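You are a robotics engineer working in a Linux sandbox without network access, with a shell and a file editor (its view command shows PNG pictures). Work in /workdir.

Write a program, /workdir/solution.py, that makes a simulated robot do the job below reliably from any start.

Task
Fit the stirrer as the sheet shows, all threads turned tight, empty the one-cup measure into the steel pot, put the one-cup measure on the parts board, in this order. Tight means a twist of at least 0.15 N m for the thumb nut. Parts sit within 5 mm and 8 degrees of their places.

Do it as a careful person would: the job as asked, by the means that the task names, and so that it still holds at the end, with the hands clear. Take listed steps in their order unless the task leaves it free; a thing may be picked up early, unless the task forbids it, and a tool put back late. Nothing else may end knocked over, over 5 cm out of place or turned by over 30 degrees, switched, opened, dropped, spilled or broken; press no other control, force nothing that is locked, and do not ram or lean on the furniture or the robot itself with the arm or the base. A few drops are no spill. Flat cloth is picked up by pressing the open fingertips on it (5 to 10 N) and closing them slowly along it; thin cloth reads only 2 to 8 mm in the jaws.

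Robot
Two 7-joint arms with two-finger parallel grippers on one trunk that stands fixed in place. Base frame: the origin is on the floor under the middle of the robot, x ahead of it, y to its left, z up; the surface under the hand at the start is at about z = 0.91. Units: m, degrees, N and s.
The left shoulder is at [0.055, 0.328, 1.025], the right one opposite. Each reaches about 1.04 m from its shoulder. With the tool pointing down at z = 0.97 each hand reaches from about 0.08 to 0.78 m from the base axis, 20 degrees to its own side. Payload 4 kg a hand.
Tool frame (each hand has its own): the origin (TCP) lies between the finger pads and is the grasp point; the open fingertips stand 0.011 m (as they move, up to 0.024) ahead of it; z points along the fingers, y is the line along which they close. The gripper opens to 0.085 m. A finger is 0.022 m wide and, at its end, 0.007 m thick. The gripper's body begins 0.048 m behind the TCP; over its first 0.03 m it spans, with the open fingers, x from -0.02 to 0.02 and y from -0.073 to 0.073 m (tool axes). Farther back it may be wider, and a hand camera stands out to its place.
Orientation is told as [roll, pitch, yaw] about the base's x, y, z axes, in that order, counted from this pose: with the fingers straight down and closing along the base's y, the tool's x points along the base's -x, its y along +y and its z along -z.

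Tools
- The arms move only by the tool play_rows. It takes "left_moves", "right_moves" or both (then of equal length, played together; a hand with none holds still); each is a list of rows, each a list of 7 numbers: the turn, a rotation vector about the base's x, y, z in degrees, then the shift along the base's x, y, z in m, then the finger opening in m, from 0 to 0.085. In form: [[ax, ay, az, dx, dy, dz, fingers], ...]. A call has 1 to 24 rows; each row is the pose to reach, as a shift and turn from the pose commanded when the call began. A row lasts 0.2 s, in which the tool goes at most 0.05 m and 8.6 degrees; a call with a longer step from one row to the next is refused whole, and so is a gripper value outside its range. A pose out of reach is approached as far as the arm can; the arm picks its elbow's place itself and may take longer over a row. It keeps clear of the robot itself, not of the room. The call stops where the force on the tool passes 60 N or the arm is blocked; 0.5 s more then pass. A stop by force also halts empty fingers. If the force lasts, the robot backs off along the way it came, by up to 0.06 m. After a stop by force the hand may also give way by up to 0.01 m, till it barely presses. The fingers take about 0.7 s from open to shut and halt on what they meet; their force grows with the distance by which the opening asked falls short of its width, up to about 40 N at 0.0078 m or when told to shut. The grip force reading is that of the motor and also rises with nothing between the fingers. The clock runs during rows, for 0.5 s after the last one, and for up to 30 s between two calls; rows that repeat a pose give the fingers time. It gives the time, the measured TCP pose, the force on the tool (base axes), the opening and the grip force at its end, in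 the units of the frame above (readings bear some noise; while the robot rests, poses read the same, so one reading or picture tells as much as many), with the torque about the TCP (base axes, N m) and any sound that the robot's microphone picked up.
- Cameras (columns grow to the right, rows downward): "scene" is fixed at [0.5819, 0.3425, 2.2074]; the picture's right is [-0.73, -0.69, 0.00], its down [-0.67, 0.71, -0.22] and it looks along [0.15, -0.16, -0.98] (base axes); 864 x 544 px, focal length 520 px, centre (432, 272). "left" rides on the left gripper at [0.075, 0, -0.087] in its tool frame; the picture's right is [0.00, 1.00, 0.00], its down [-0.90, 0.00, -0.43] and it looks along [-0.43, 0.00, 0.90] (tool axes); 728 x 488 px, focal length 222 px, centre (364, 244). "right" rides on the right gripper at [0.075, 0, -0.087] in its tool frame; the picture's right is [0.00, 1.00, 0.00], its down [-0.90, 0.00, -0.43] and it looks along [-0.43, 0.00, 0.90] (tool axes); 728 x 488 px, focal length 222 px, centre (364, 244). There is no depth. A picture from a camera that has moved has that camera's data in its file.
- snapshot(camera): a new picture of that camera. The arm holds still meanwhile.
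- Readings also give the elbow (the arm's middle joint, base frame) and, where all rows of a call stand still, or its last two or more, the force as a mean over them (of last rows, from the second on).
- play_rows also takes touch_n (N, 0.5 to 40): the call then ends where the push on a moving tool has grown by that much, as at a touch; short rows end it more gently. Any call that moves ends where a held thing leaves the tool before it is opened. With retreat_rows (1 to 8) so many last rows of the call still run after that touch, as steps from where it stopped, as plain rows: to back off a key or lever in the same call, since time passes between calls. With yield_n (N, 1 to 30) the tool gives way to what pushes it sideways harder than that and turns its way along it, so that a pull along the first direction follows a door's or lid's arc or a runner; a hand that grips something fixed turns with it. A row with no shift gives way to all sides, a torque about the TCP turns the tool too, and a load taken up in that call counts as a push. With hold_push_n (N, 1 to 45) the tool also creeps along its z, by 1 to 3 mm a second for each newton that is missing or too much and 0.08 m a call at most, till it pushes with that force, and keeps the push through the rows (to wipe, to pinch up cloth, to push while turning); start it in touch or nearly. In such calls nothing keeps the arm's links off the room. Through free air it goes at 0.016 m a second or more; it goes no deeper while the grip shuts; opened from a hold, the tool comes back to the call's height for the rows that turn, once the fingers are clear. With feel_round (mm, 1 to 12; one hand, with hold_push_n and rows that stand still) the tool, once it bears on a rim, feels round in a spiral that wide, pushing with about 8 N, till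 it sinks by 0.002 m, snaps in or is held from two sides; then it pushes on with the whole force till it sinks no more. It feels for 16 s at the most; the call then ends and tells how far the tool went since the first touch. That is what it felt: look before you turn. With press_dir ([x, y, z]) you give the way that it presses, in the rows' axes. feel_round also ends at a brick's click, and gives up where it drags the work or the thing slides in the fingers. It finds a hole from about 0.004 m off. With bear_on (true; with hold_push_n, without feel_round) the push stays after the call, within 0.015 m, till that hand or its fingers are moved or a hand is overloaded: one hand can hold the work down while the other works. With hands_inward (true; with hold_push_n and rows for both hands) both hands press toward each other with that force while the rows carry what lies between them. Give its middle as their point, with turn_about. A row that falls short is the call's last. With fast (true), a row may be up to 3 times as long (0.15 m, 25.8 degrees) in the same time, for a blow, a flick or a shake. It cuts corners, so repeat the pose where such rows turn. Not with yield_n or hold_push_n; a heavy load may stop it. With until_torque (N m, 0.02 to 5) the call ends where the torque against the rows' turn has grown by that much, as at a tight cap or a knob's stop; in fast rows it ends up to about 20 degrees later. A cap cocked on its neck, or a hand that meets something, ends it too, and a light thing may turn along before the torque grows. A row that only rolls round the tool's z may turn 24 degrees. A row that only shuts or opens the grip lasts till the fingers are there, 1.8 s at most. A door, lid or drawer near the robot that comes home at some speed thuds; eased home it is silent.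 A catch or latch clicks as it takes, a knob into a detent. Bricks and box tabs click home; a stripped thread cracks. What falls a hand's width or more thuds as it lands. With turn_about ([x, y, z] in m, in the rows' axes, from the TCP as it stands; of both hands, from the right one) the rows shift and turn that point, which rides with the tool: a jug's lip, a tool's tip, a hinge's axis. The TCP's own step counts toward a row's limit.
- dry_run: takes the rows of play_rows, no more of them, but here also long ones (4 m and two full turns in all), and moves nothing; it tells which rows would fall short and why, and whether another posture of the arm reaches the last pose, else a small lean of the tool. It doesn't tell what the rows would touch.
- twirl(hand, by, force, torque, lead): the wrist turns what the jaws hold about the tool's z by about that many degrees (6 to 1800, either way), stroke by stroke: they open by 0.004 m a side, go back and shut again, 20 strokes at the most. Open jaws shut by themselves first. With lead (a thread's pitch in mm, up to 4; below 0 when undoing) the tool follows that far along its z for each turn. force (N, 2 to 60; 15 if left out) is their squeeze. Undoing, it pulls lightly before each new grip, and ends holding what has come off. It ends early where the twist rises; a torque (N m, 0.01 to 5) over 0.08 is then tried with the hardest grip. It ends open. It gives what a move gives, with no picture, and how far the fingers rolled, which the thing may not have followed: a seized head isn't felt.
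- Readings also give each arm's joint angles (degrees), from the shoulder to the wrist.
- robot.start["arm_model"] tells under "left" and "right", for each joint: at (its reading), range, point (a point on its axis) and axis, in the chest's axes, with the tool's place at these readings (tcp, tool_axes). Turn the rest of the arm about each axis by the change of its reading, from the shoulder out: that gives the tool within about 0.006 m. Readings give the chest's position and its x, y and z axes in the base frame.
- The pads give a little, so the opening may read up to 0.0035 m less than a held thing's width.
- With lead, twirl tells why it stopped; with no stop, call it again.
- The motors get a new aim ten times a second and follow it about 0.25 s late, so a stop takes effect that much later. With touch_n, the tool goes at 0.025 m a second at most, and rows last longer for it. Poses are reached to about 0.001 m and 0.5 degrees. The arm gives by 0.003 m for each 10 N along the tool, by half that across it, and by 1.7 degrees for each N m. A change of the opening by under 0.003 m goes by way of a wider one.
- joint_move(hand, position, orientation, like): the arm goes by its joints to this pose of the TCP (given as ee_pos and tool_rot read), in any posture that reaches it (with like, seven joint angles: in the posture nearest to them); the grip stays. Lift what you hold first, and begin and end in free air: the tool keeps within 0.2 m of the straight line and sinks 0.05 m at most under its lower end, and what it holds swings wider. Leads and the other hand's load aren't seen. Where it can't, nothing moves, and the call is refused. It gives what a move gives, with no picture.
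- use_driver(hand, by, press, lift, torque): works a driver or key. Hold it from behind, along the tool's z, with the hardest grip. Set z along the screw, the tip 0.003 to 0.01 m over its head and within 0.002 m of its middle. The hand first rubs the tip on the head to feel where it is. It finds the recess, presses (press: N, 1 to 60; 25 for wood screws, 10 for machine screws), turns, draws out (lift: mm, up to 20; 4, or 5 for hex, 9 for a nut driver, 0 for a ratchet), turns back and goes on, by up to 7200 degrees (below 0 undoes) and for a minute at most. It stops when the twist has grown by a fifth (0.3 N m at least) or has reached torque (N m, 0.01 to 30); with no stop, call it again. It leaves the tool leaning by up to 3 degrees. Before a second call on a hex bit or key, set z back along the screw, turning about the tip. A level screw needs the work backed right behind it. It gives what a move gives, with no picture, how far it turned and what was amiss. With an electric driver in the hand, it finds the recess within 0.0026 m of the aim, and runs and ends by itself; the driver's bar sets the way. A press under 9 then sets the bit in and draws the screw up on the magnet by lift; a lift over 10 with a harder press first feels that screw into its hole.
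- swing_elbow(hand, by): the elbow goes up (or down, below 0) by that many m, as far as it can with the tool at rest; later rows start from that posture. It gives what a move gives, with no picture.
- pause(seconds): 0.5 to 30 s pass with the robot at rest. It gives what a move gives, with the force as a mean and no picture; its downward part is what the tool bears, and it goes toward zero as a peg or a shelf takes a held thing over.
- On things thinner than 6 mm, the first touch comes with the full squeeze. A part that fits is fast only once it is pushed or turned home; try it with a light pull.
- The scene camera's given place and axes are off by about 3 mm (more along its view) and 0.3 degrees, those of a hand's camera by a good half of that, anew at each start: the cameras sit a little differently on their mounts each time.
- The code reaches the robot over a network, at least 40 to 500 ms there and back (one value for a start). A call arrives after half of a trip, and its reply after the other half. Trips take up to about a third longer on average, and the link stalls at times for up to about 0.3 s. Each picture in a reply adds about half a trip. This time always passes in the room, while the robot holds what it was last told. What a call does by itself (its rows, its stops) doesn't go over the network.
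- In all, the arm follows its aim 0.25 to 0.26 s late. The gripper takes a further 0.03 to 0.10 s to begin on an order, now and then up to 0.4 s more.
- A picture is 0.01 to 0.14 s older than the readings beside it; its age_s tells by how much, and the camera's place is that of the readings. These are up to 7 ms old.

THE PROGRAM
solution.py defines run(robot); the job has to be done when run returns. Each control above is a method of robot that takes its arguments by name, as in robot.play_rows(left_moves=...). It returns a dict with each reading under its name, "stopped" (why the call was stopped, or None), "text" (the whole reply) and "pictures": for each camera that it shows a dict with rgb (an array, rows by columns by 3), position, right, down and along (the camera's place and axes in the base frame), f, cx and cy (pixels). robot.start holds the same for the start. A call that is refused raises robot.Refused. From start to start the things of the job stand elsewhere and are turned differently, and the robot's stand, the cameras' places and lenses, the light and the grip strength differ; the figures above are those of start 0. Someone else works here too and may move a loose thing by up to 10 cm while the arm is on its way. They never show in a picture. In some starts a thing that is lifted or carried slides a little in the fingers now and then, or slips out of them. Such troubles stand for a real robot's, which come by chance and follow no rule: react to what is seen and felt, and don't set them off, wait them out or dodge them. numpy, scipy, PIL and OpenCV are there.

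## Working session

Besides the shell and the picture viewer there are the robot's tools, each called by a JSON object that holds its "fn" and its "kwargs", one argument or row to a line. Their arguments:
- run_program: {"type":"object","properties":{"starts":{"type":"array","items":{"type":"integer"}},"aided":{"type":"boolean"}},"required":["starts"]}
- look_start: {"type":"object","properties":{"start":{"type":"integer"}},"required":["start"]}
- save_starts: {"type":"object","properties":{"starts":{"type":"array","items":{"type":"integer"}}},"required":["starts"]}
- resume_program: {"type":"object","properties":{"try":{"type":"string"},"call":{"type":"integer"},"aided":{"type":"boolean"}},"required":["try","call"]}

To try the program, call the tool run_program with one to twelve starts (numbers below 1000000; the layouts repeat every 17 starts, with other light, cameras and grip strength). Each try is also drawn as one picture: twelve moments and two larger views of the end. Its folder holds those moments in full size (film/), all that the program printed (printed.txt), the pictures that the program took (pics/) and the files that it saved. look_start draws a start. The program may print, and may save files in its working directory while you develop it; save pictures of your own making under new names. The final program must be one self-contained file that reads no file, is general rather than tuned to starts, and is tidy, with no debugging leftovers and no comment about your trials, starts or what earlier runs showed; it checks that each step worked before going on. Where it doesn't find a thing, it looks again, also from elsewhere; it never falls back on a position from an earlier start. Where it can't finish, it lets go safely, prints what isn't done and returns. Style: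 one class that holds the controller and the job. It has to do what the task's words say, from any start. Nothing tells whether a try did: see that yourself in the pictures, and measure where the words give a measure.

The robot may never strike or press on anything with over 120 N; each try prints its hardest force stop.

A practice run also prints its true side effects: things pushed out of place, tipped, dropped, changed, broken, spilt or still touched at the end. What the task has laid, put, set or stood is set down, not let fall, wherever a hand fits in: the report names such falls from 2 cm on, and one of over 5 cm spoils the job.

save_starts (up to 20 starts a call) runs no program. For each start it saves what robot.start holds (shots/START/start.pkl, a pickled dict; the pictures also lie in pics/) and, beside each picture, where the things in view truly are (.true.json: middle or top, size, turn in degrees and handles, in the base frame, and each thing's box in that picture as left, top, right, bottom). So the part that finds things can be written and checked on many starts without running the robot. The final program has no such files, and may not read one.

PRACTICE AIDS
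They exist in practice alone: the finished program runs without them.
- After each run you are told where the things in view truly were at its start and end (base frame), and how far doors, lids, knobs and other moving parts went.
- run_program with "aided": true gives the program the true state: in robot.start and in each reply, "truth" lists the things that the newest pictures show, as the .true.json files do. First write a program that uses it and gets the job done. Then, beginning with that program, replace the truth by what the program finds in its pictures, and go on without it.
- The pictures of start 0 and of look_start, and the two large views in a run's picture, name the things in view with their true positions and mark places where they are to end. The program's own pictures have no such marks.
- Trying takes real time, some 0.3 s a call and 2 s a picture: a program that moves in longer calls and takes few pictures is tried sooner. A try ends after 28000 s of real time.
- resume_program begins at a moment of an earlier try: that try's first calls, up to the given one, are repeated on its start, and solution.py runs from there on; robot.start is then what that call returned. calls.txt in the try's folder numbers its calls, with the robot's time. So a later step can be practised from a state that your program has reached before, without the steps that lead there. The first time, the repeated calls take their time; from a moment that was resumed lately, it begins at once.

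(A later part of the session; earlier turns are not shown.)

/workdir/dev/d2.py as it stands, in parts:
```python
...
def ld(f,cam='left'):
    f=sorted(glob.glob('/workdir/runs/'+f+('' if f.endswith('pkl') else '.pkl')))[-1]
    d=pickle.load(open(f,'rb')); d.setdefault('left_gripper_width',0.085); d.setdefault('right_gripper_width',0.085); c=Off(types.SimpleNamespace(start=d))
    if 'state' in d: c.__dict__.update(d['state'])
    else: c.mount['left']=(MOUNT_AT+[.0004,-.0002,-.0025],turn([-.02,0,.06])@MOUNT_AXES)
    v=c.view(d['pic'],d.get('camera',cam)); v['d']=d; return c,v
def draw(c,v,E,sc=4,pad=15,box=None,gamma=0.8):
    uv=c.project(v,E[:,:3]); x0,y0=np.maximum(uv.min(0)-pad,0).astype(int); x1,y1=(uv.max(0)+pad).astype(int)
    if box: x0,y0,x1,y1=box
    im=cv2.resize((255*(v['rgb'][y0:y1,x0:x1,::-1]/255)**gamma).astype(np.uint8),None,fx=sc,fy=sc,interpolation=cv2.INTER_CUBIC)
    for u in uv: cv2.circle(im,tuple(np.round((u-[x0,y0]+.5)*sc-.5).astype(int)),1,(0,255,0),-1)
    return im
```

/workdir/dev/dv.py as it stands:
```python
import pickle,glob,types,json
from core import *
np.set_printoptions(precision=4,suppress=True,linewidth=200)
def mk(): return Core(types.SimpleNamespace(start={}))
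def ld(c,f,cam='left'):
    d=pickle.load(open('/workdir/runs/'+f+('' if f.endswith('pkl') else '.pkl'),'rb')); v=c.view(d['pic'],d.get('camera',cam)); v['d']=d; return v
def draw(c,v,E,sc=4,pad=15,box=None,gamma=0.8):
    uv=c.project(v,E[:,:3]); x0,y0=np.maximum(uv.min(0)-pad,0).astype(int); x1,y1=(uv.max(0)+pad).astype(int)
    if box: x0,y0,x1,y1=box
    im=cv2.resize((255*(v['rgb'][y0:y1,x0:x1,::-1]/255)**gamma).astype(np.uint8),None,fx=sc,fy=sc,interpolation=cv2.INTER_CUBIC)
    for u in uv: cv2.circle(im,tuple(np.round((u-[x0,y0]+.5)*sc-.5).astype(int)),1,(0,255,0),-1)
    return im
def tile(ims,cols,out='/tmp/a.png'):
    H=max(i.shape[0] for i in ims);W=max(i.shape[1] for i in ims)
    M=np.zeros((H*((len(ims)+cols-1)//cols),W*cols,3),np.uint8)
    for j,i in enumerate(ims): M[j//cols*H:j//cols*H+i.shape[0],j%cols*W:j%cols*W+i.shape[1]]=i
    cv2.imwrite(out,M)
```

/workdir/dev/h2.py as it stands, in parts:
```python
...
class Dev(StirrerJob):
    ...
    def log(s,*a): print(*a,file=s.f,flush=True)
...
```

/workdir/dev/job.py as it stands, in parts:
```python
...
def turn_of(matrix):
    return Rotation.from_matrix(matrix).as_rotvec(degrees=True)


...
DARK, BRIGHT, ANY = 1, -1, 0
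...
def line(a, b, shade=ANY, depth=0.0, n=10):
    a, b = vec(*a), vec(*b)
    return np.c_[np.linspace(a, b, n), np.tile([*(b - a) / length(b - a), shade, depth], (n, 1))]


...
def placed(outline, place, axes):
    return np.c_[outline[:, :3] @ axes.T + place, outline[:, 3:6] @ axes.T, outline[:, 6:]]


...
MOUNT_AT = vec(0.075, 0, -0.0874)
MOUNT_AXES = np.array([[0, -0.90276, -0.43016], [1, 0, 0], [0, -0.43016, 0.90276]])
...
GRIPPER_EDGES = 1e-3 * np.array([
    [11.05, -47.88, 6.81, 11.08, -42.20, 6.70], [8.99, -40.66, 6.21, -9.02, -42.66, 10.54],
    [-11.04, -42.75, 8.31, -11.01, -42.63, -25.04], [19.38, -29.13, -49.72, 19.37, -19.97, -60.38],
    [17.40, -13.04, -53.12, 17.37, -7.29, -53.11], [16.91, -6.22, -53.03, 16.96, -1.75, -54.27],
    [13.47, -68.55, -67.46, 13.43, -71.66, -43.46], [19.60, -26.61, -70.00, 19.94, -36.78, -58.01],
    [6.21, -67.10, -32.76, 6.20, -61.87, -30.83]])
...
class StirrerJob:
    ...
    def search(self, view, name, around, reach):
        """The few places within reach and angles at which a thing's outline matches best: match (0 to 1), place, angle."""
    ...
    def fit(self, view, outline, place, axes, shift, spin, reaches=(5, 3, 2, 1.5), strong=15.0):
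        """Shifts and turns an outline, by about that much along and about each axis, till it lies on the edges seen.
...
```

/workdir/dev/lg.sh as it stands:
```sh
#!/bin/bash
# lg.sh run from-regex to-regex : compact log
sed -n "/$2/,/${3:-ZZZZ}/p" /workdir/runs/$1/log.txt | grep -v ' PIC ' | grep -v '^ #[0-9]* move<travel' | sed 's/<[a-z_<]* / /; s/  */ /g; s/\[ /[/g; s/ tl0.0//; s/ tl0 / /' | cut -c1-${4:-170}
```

```bash
cd /workdir/dev; python3 - <<'E'
from d2 import *
half = np.concatenate([line(e[:3] - MOUNT_AT, e[3:] - MOUNT_AT, BRIGHT) for e in GRIPPER_EDGES]); outline = np.r_[half, half * [1, -1, 1, -1, 1, -1, 1, 1]]
ims=[]
for r in sorted(glob.glob('/workdir/runs/035*'))+sorted(glob.glob('/workdir/runs/034*'))[:4]:
    r=r.split('/')[-1]; print(r[4:],end=' ')
    for f in('p004','p005'):
        c,v=ld(r+'/'+f)
        v.update(at=np.zeros(3), axes=MOUNT_AXES, free=np.ones_like(v["free"]))
        place, axes, share = c.fit(v, outline, np.zeros(3), np.eye(3), 0.002, 0.15, (12, 8, 4, 2, 1.5), 25.0)
        print((-axes.T@place*1e3).round(1),turn_of(axes.T).round(2),'%.2f'%share,'f%.0f w%.4f'%(v['f'],v['d'][v['d']['camera']+'_gripper_width']),end=' | ')
        if r.endswith('122') and f=='p004': cv2.imwrite('/tmp/a.png',draw(c,v,placed(outline,place,axes),2,20))
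    print()
E
cd ..; dev/lg.sh 035_start122 '== prepare' '== fit_paddle' 150 | grep '>'
```

```text
start117 [ 1.8  0.6 -3.5] [-0.1  -0.08  0.11] 0.85 f222 w0.0853 | [-0.1  0.4  2.2] [0.05 0.04 0.07] 0.76 f222 w0.0852 | 
start118 [1.  0.8 0.2] [ 0.11  0.19 -0.16] 0.67 f222 w0.0851 | [ 0.4  0.1 -0.3] [0.05 0.24 0.01] 0.96 f222 w0.0852 | 
start120 [-0.4  0.7  1.2] [-0.14  0.12  0.06] 0.70 f222 w0.0854 | [-0.6 -0.5  0.6] [ 0.16  0.02 -0.14] 0.98 f222 w0.0851 | 
start122 [-2.3  1.2  0.4] [-0.    0.07  0.11] 0.25 f222 w0.0852 | [-0.  -0.5 -1. ] [ 0.17 -0.    0.01] 0.97 f222 w0.0853 | 
start124 [-0.6 -0.7 -1.1] [ 0.05  0.11 -0.05] 0.77 f222 w0.0854 | [-0.9  0.2 -1. ] [-0.04 -0.06  0.01] 0.99 f222 w0.0849 | 
start125 [-0.3 -1.3  0.8] [0.   0.08 0.02] 0.61 f222 w0.0853 | [-0.6 -1.8 -0.5] [ 0.08 -0.08 -0.08] 0.98 f222 w0.0852 | 
start128 [-0.4 -0.6 -1.7] [-0.1  -0.08  0.01] 0.81 f222 w0.0854 | [ 0.9  0.2 -1.4] [-0.07  0.26 -0.02] 0.98 f222 w0.0852 | 
start129 [-0.6 -1.   2. ] [-0.23  0.   -0.09] 0.64 f222 w0.0854 | [-1.2  1.2  1.3] [0.12 0.19 0.1 ] 0.97 f222 w0.0852 | 
start130 [-2.5 -0.5  1.2] [-0.02  0.18 -0.01] 0.72 f222 w0.0853 | [-1.3  0.  -0.2] [0.09 0.14 0.09] 0.98 f222 w0.0851 | 
start131 [-0.5 -0.2 -0.4] [-0.09  0.09 -0.04] 0.74 f222 w0.0851 | [ 0.1  0.  -0.1] [0.06 0.   0.03] 0.98 f222 w0.0855 | 
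start132 [ 0.5 -1.3  0.8] [-0.04  0.22  0.01] 0.62 f222 w0.0852 | [-3.  -1.1  1.7] [-0.07 -0.    0.18] 0.98 f222 w0.0855 | 
start133 [-3.6 -2.1  2.4] [ 0.   -0.11  0.15] 0.74 f222 w0.0852 | [-2.3 -0.4  2.9] [ 0.04  0.09 -0.09] 0.97 f222 w0.0851 | 
start0 [ 0.3 -0.2 -2.4] [-0.06 -0.02  0.05] 0.87 f222 w0.0850 | [-0.2  0.1  1.2] [-0.07  0.15  0.07] 0.89 f222 w0.0853 | 
start103 [-0.6 -0.5 -0.4] [ 0.11  0.01 -0.03] 0.71 f222 w0.0853 | [-1.  -0.9  0.2] [-0.07  0.15  0.08] 0.91 f222 w0.0852 | 
start106 [ 3.3  1.3 -2.9] [ 0.1   0.06 -0.07] 0.89 f222 w0.0850 | [ 1.7 -0.7 -2.4] [0.12 0.06 0.04] 0.99 f222 w0.0852 | 
start110 [0.1 1.2 0.6] [0.1  0.05 0.1 ] 0.64 f222 w0.0851 | [ 1.  -0.  -3.4] [-0.   -0.17  0.14] 0.98 f222 w0.0851 | 
 > pot [0.7687 0.1498 1.0509] y0.0 sc0.85 sh0.92 TRUE [0.7696 0.1509] y-64 z0.928-1.072
 > pot [0.7678 0.1513 1.0509] y0.0 sc0.00 sh0.76 TRUE [0.7696 0.1509] y-64 z0.928-1.072
 > handle [0.7678 0.1513 1.0509] y-63.2 sc0.68 sh0.00 TRUE [0.7696 0.1509] y-64 z0.928-1.072
 > handle [0.7678 0.1513 1.0509] y-62.7 sc0.68 sh0.00 TRUE [0.7696 0.1509] y-64 z0.928-1.072
 > board [0.516 -0.1478 0.918 ] y91.5 sc0.88 sh0.90 TRUE [0.516 -0.148] y-88 z0.910-0.968
```

View /tmp/a.png

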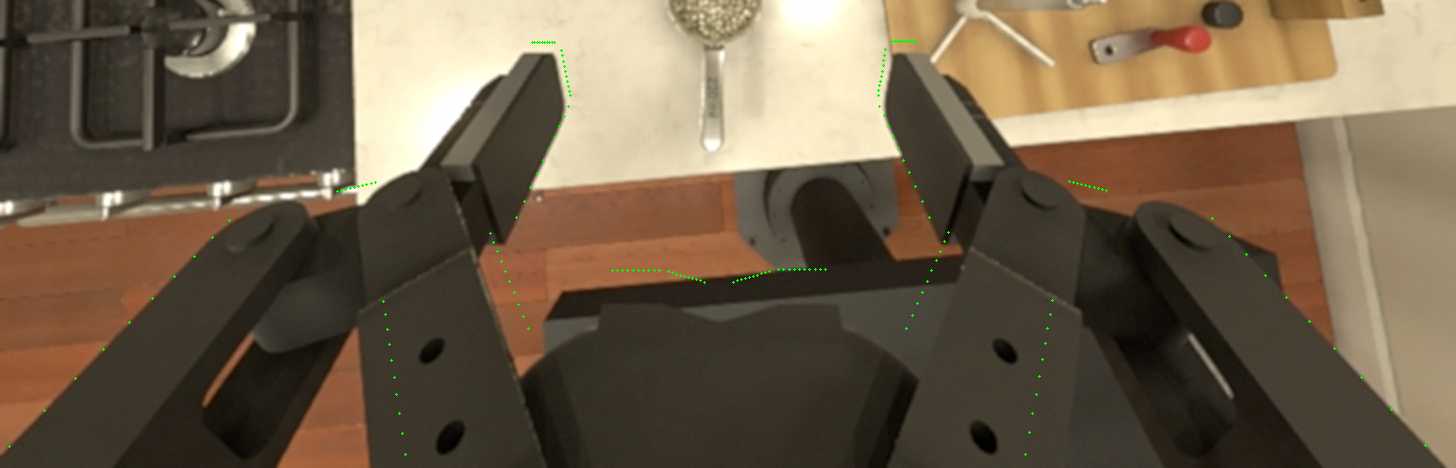

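```bash
cd /workdir; dev/lg.sh 035_start131 '== fit_thermometer' ZZZ 160 | grep -v 'settle' | sed -n '8,34p'; echo; dev/lg.sh 035_start133 '== fit_bridge' ZZZ 220 | head -12; for s in 117 125 124 118; do echo "-- $s"; dev/lg.sh 035_start$s '== prepare' ZZZ 200 | grep -B4 '!!' | head -12; done; grep -h 'held crank' runs/035*/log.txt | sed 's/.*\[[0-9. ]* \([0-9.]*\) *\] y.*z\(.*\)-.*/\1 \2/' | awk '{printf "%.1f ", ($1-$2-0.008)*1000}'
```

```text
 > thermometer [0.4427 -0.2955 1.041 ] y0.0 sc0.89 sh0.98 TRUE [0.441 -0.294] y-88 tl2 z0.917-1.043
 #229 move t479 [0.4387 -0.2886 1.051 ] az-55.1 tl45.8 F [-0.6, -0.2, 0.0] T -0.04 w 0.0605
 #230 fingers t481 [0.4385 -0.2885 1.0508] az-55.0 tl46.2 F [-0.4, 0.9, -0.3] T -0.02 w 0.0377
 #231 move t483 [0.4385 -0.2891 1.132 ] az-55.0 tl46.3 F [0.4, -0.6, -0.2] T -0.02 w 0.0371
 > held thermometer [0.5567 -0.0503 1.1839] y55.1 tl0.2 sc0.00 sh0.93 TRUE [0.554 -0.051] y-29 tl2 z1.057-1.183
 #234 move r t492 [0.5295 -0.2002 1.1491] az50.0 tl58.1 F [0.0, -0.6, 0.9] T -0.03 w 0.0855
 #235 move t493 [0.5502 -0.0496 1.1999] az-0.0 tl46.0 F [0.6, -0.2, -1.1] T 0.02 w 0.0371
 > stem [0.5546 -0.0489 1.0609] y-0.1 tl134.0 sc28.14 sh2.50 TRUE [0.555 -0.05 ] y-29 tl2 z1.057-1.183
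 #237 move t496 [0.5506 -0.0499 1.1995] az-69.7 tl46.4 F [-0.5, -0.8, -0.6] T 0.0 w 0.0371
 > stem [0.5507 -0.057 1.0605] y-69.3 tl133.6 sc28.14 sh1.80 TRUE [0.551 -0.056] y-99 tl2 z1.057-1.183
 #239 move r t500 [0.4194 -0.6395 1.1803] az-15.1 tl44.9 F [0.0, 0.1, -0.6] T -0.01 w 0.0855
 #241 move t507 [0.7865 0.2368 1.2168] az-12.0 tl47.5 F [0.8, -0.1, 0.6] T 0.02 w 0.0369
 #242 move t508 [0.7869 0.2383 1.2004] az-12.0 tl47.8 F [0.1, 0.9, 0.3] T -0.04 w 0.0369
 #243 lower t512 [0.787 0.2379 1.1827] az-12.0 tl47.8 F [-1.0, 0.7, -1.4] T 0.01 w 0.0369
 #244 lower t515 [0.7879 0.2377 1.1341] az-12.0 tl47.6 F [0.5, 0.2, 0.3] T 0.02 w 0.0 stopped in row 12 the held thing left the tool; the commanded pose is now 
!! fit_thermometer RuntimeError('the thermometer left the fingers')
 truth:
 #245 fingers t516 [0.788 0.2379 1.1337] az-12.0 tl47.6 F [0.0, -1.2, 0.9] T -0.02 w 0.0359
 #246 move t518 [0.7882 0.2378 1.1739] az-12.0 tl47.6 F [0.2, -0.9, 0.9] T -0.01 w 0.0359
== fit_thermometer from call 246
 > bridge [0.7238 0.2009 1.056 ] y26.4 sc0.46 sh1.00 TRUE [0.723 0.2 ] y27 z1.036-1.056
 > hole [0.795 0.2365 1.056 ] y0.0 sc0.52 sh0.31 TRUE [0.7943 0.2363] y27 z1.036-1.056
 > thermometer [0.3915 0.1513 1.041 ] y0.0 sc0.51 sh0.59 TRUE [0.795 0.236] y-35 z0.952-1.076
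 > thermometer [0.4039 0.2195 1.041 ] y0.0 sc0.43 sh0.69 TRUE [0.795 0.236] y-35 z0.952-1.076
!! fit_thermometer RuntimeError('the thermometer is not where it was')
 truth:
 #253 fingers t530 [0.3886 0.1582 1.1098] az-54.9 tl45.8 F [0.2, -0.4, -0.4] T -0.03 w 0.0848

== fit_bridge from call 30
 #31 move t76 [0.7683 0.1016 1.1022] az-17.7 tl40.1 F [0.5, -0.2, -0.5] T 0.02 w 0.085
 > shaft [0.77 0.1011 1.062 ] y0.0 sc0.78 sh0.88 TRUE [0.771 0.101] y-64 z0.933-1.081
 > bridge [0.5776 -0.2976 0.944 ] y86.6 sc0.70 sh0.59 TRUE [0.576 -0.298] y-91 z0.924-0.944
!! fit_bridge RuntimeError('the left hand did not get where it should (out of reach)')
 truth:
 #36 fingers t89 [0.5744 -0.2954 1.1325] az-91.9 tl45.7 F [0.0, -0.1, -1.1] T -0.03 w 0.085
 #37 move t90 [0.573 -0.2945 1.1371] az-91.9 tl45.8 F [0.0, -0.7, -0.9] T 0.03 w 0.085 left hand out of reach, approached as far as the arm can: row 2 (row 2: joint 4 at its end (1 is at the shoulder); short by 0.009 m a
== fit_bridge from call 37
 #38 move t94 [0.7677 0.1005 1.1011] az-17.7 tl40.2 F [0.7, -0.5, 0.3] T -0.01 w 0.085
 > shaft [0.7701 0.1012 1.062 ] y0.0 sc0.77 sh0.90 TRUE [0.771 0.101] y-64 z0.933-1.081
 > bridge [0.5756 -0.2977 0.944 ] y88.5 sc0.70 sh0.96 TRUE [0.576 -0.298] y-91 z0.924-0.944
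-- 117
-- 125
 > crank [0.5072 -0.0672 0.926 ] y-36.8 sc0.61 sh1.00 TRUE [0.5071 -0.0667] y-37 z0.918-0.962
 #70 move t152 [0.5033 -0.0717 0.9617] az52.8 tl40.0 F [0.0, 0.5, 0.2] T 0.03 w 0.0453
 #71 fingers t153 [0.5033 -0.0719 0.9622] az52.7 tl40.0 F [-0.9, 0.2, -0.3] T 0.02 w 0.0224
 #72 move t155 [0.5046 -0.0718 0.9929] az52.8 tl40.0 F [0.7, 0.7, 0.7] T -0.02 w 0.0224
!! fit_crank RuntimeError('the left hand did not get where it should (out of reach)')
-- 124
 > crank [0.4964 -0.0338 0.926 ] y-64.8 sc0.89 sh0.72 TRUE [0.497 -0.0344] y-64 z0.918-0.962
 > crank [0.496 -0.0334 0.926 ] y-64.8 sc0.87 sh0.95 TRUE [0.497 -0.0344] y-64 z0.918-0.962
 #65 move t138 [0.4927 -0.0367 1.0033] az25.2 tl40.0 F [-0.5, 0.2, 0.5] T 0.01 w 0.0454
 #66 lower t140 [0.4938 -0.0367 0.9955] az25.4 tl39.9 F [0.4, 0.2, 0.3] T -0.03 w 0.0454 stopped in row 4 TOUCH
!! fit_crank RuntimeError('something is in the way to the crank')
--
 > crank [0.4969 -0.0333 0.926 ] y-65.3 sc0.83 sh0.84 TRUE [0.497 -0.0344] y-64 z0.918-0.962
 > crank [0.4967 -0.0335 0.926 ] y-64.6 sc0.87 sh1.00 TRUE [0.497 -0.0344] y-64 z0.918-0.962
 #75 move t156 [0.4911 -0.0364 1.0021] az25.5 tl40.2 F [0.2, -0.6, -0.1] T -0.01 w 0.0451
 #76 lower t158 [0.4927 -0.0369 0.9934] az25.6 tl40.1 F [0.7, 0.0, -0.7] T -0.02 w 0.0451 stopped in row 5 TOUCH
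!! fit_crank RuntimeError('something is in the way to the crank')
-- 118
 > held cup [0.7698 0.35 1.1481] y-143.3 tl1.1 sc0.00 sh0.77 TRUE [0.7727 0.3522] y-143 z1.093-1.146
 > grain [0. 0. 0.] y0.0 sc1.87 sh0.00 
 truth:
== put_cup from call 277
!! put_cup RuntimeError('the cup left the fingers')
-1007.7 -906.7 -903.7 -1004.4 1095.0 -998.2 -999.4 -853.9 -910.7 -901.5 1100.0 1102.0 -953.9 -904.7 
```

```bash
cd /workdir; grep -E '^ #3[4-5] ' runs/035_start133/log.txt | cut -c1-520; grep -B3 -m1 '!!' runs/035_start125/log.txt | cut -c1-560; echo; grep -h 'out of reach\|blocked\|kept clear\|itself' runs/035*/log.txt | sed 's/\[.*\] az/ az/; s/ F \[.*w 0[.0-9]*//; s/left hand out of reach, approached as far as the arm can//' | cut -c1-230 | grep -v 'fit_bridge\|!!' | head -24; grep -A3 '== put_cup' runs/035_start118/log.txt | cut -c1-250 | head -4; grep -h 'held crank' runs/035*/log.txt | python3 -c "
import sys,re
for l in sys.stdin:
    z=float(re.search(r'\[(.*?)\]',l).group(1).split()[2]); f=float(re.search(r' z(\d\.\d+)-',l).group(1)); print('%.1f'%((z-f-.008)*1e3),end=' ')"
```

```text
 #34 PIC left
 #35 move<travel<grasp<pick  t88 [ 0.5745 -0.2956  1.1319] az-92.0 tl45.7 F [1.1, -0.1, -0.4] T -0.01 w 0.085 left hand out of reach, approached as far as the arm can: row 14 (row 14: joint 4 at its end (1 is at the shoulder); short by 0.004 m and 1.0 degrees)
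 #72 move<rise<pick<fit_crank  t155 [ 0.5046 -0.0718  0.9929] az52.8 tl40.0 F [0.7, 0.7, 0.7] T -0.02 w 0.0224
 #73 move<travel<hover<fit_crank  t158 [ 0.5033 -0.0713  1.1237] az53.1 tl40.1 F [0.4, -0.5, -1.3] T 0.0 w 0.0224 left hand out of reach, approached as far as the arm can: row 7 (row 7: joint 6 at its end (1 is at the shoulder); short by 0.007 m and 0.0 degrees)
 #74 move<travel<hover<fit_crank  t159 [ 0.5179 -0.0526  1.1195] az51.2 tl40.2 F [-0.3, -0.6, -1.3] T -0.04 w 0.0224
!! fit_crank RuntimeError('the left hand did not get where it should (out of reach)')

 #204 move<rise<tighten_nut  t495  az35.9 tl56.2 : row 4 (row 4: joint 4 at its end (1 is at the shoulder); short by 0.01 m and 0.0 degrees)
 #206 move<rise<back_off  t498  az35.5 tl56.7 : row 3 (row 3: joint 4 at its end (1 is at the shoulder); short by 0.014 m and 0.0 degrees)
 #251 move<rise<tighten_nut  t567  az36.3 tl58.2 : row 5 (row 5: joint 4 at its end (1 is at the shoulder); short by 0.005 m and 0.0 degrees)
 #73 move<travel<hover<fit_crank  t158  az53.1 tl40.1 : row 7 (row 7: joint 6 at its end (1 is at the shoulder); short by 0.007 m and 0.0 degrees)
 #35 move<travel<grasp<pick  t88  az-92.0 tl45.7 : row 14 (row 14: joint 4 at its end (1 is at the shoulder); short by 0.004 m and 1.0 degrees)
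 #37 move<rise<back_off  t90  az-91.9 tl45.8 : row 2 (row 2: joint 4 at its end (1 is at the shoulder); short by 0.009 m and 0.0 degrees)
 #42 move<travel<grasp<pick  t106  az-90.2 tl43.9 : row 14 (row 14: joint 4 at its end (1 is at the shoulder); short by 0.004 m and 1.0 degrees)
 #44 move<rise<back_off  t108  az-90.1 tl44.3 : row 2 (row 2: joint 4 at its end (1 is at the shoulder); short by 0.007 m and 0.0 degrees)
 #49 move<travel<grasp<pick  t124  az-90.1 tl43.6 : row 14 (row 14: joint 4 at its end (1 is at the shoulder); short by 0.006 m and 2.0 degrees)
 #51 move<rise<back_off  t126  az-89.8 tl43.8 : row 2 (row 2: joint 4 at its end (1 is at the shoulder); short by 0.009 m and 0.0 degrees)
 #56 move<travel<grasp<pick  t142  az-90.5 tl43.9 : row 14 (row 14: joint 4 at its end (1 is at the shoulder); short by 0.003 m and 1.0 degrees)
 #58 move<rise<back_off  t145  az-90.3 tl44.0 : row 2 (row 2: joint 4 at its end (1 is at the shoulder); short by 0.007 m and 0.0 degrees)
== put_cup from call 277
 #278 move<travel<put_cup  t602 [0.5258 0.0249 1.0388] az-64.6 tl56.3 F [-1.1, 0.0, -1.1] T 0.01 w 0.0181
 #279 move<travel<put_cup  t604 [0.5253 0.0266 0.9949] az-64.6 tl56.3 F [-0.1, -0.3, 0.1] T -0.01 w 0.0
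!! put_cup RuntimeError('the cup left the fingers')
-0.8 3.4 1.2 6.1 7.3 8.1 8.1 -1.1 -1.1 -1.2 -0.4 0.2 0.1 0.6 
```

```bash
cd /workdir; cat > dev/zs.py <<'E'
import re,glob,sys
P=lambda l:[float(x) for x in re.search(r'\[(.*?)\]',l).group(1).split()]
for name,step,z0,z1 in(('paddle','fit_paddle',.918,.933),('bridge','fit_bridge',.944,1.056),('crank','fit_crank',.926,1.071),('nut','start_nut',.934,1.093),('thermometer','fit_thermometer',1.041,1.076)):
    print(name,end=': ')
    for r in sorted(glob.glob('runs/'+sys.argv[1]+'*')):
        L=open(r+'/log.txt').read().split('\n'); on=False; g=v=s=None; n=0
        for l in L:
            if l.startswith('=='): on=step in l
            if not on: continue
            if l.startswith(' #') and '[' in l: z=P(l)[2]
            if 'close_on<grasp' in l: g=z-z0
            if '> held '+name in l: v=z-P(l)[2]
            if ' lower<' in l and 'grasp' not in l: s=z-z1; n+='feed' in l
        if None not in(g,v,s): print('%s:%.1f/%.1f%s'%(r[-3:],(g-s)*1e3,(v-s)*1e3,'x%d'%n if n>1 else ''),end=' ')
    print()
E
python3 dev/zs.py 035
```

```text
paddle: 117:-0.2/3.4 118:0.2/3.1 120:-2.2/-1.7 122:0.1/-1.0 124:-0.1/3.0 125:-0.3/2.3 128:-0.1/3.4 129:-0.2/3.0 130:-0.2/2.4 131:-0.2/-0.4 132:-0.1/2.7 133:0.1/3.0 
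bridge: 117:0.3/1.7 118:-14.6/-13.9 120:0.1/1.1 122:-0.4/-1.8 124:-14.9/-12.7 125:-14.7/-12.9 128:-0.4/1.6 129:0.1/1.6 130:0.2/1.0 131:-2.5/-1.6 132:-0.1/0.6 
crank: 117:0.3/1.1 118:1.7/-2.1 120:1.3/0.1x2 122:5.5/-2.2x46 124:1.4/2.7x2 125:1.1/2.2x2 128:1.4/2.3x2 129:1.8/2.3x2 130:-0.0/-0.4 131:2.1/2.8 132:0.1/-0.5 
nut: 117:0.4/-0.4 118:0.2/-1.7x4 120:0.4/-0.6 122:-7.4/-9.5x52 124:0.4/2.4x4 125:1.1/1.8 128:0.4/1.7 129:0.3/-0.7 130:0.2/0.1 131:-0.1/-0.1 132:0.2/-1.2x2 
thermometer: 117:-0.8/-1.1x3 118:1.1/0.5 120:-2.2/-4.1x4 124:0.8/2.4 125:1.3/3.6 128:1.1/3.1 129:1.2/-0.2 130:1.2/0.5 131:-48.3/-42.2 132:1.4/0.6 
```

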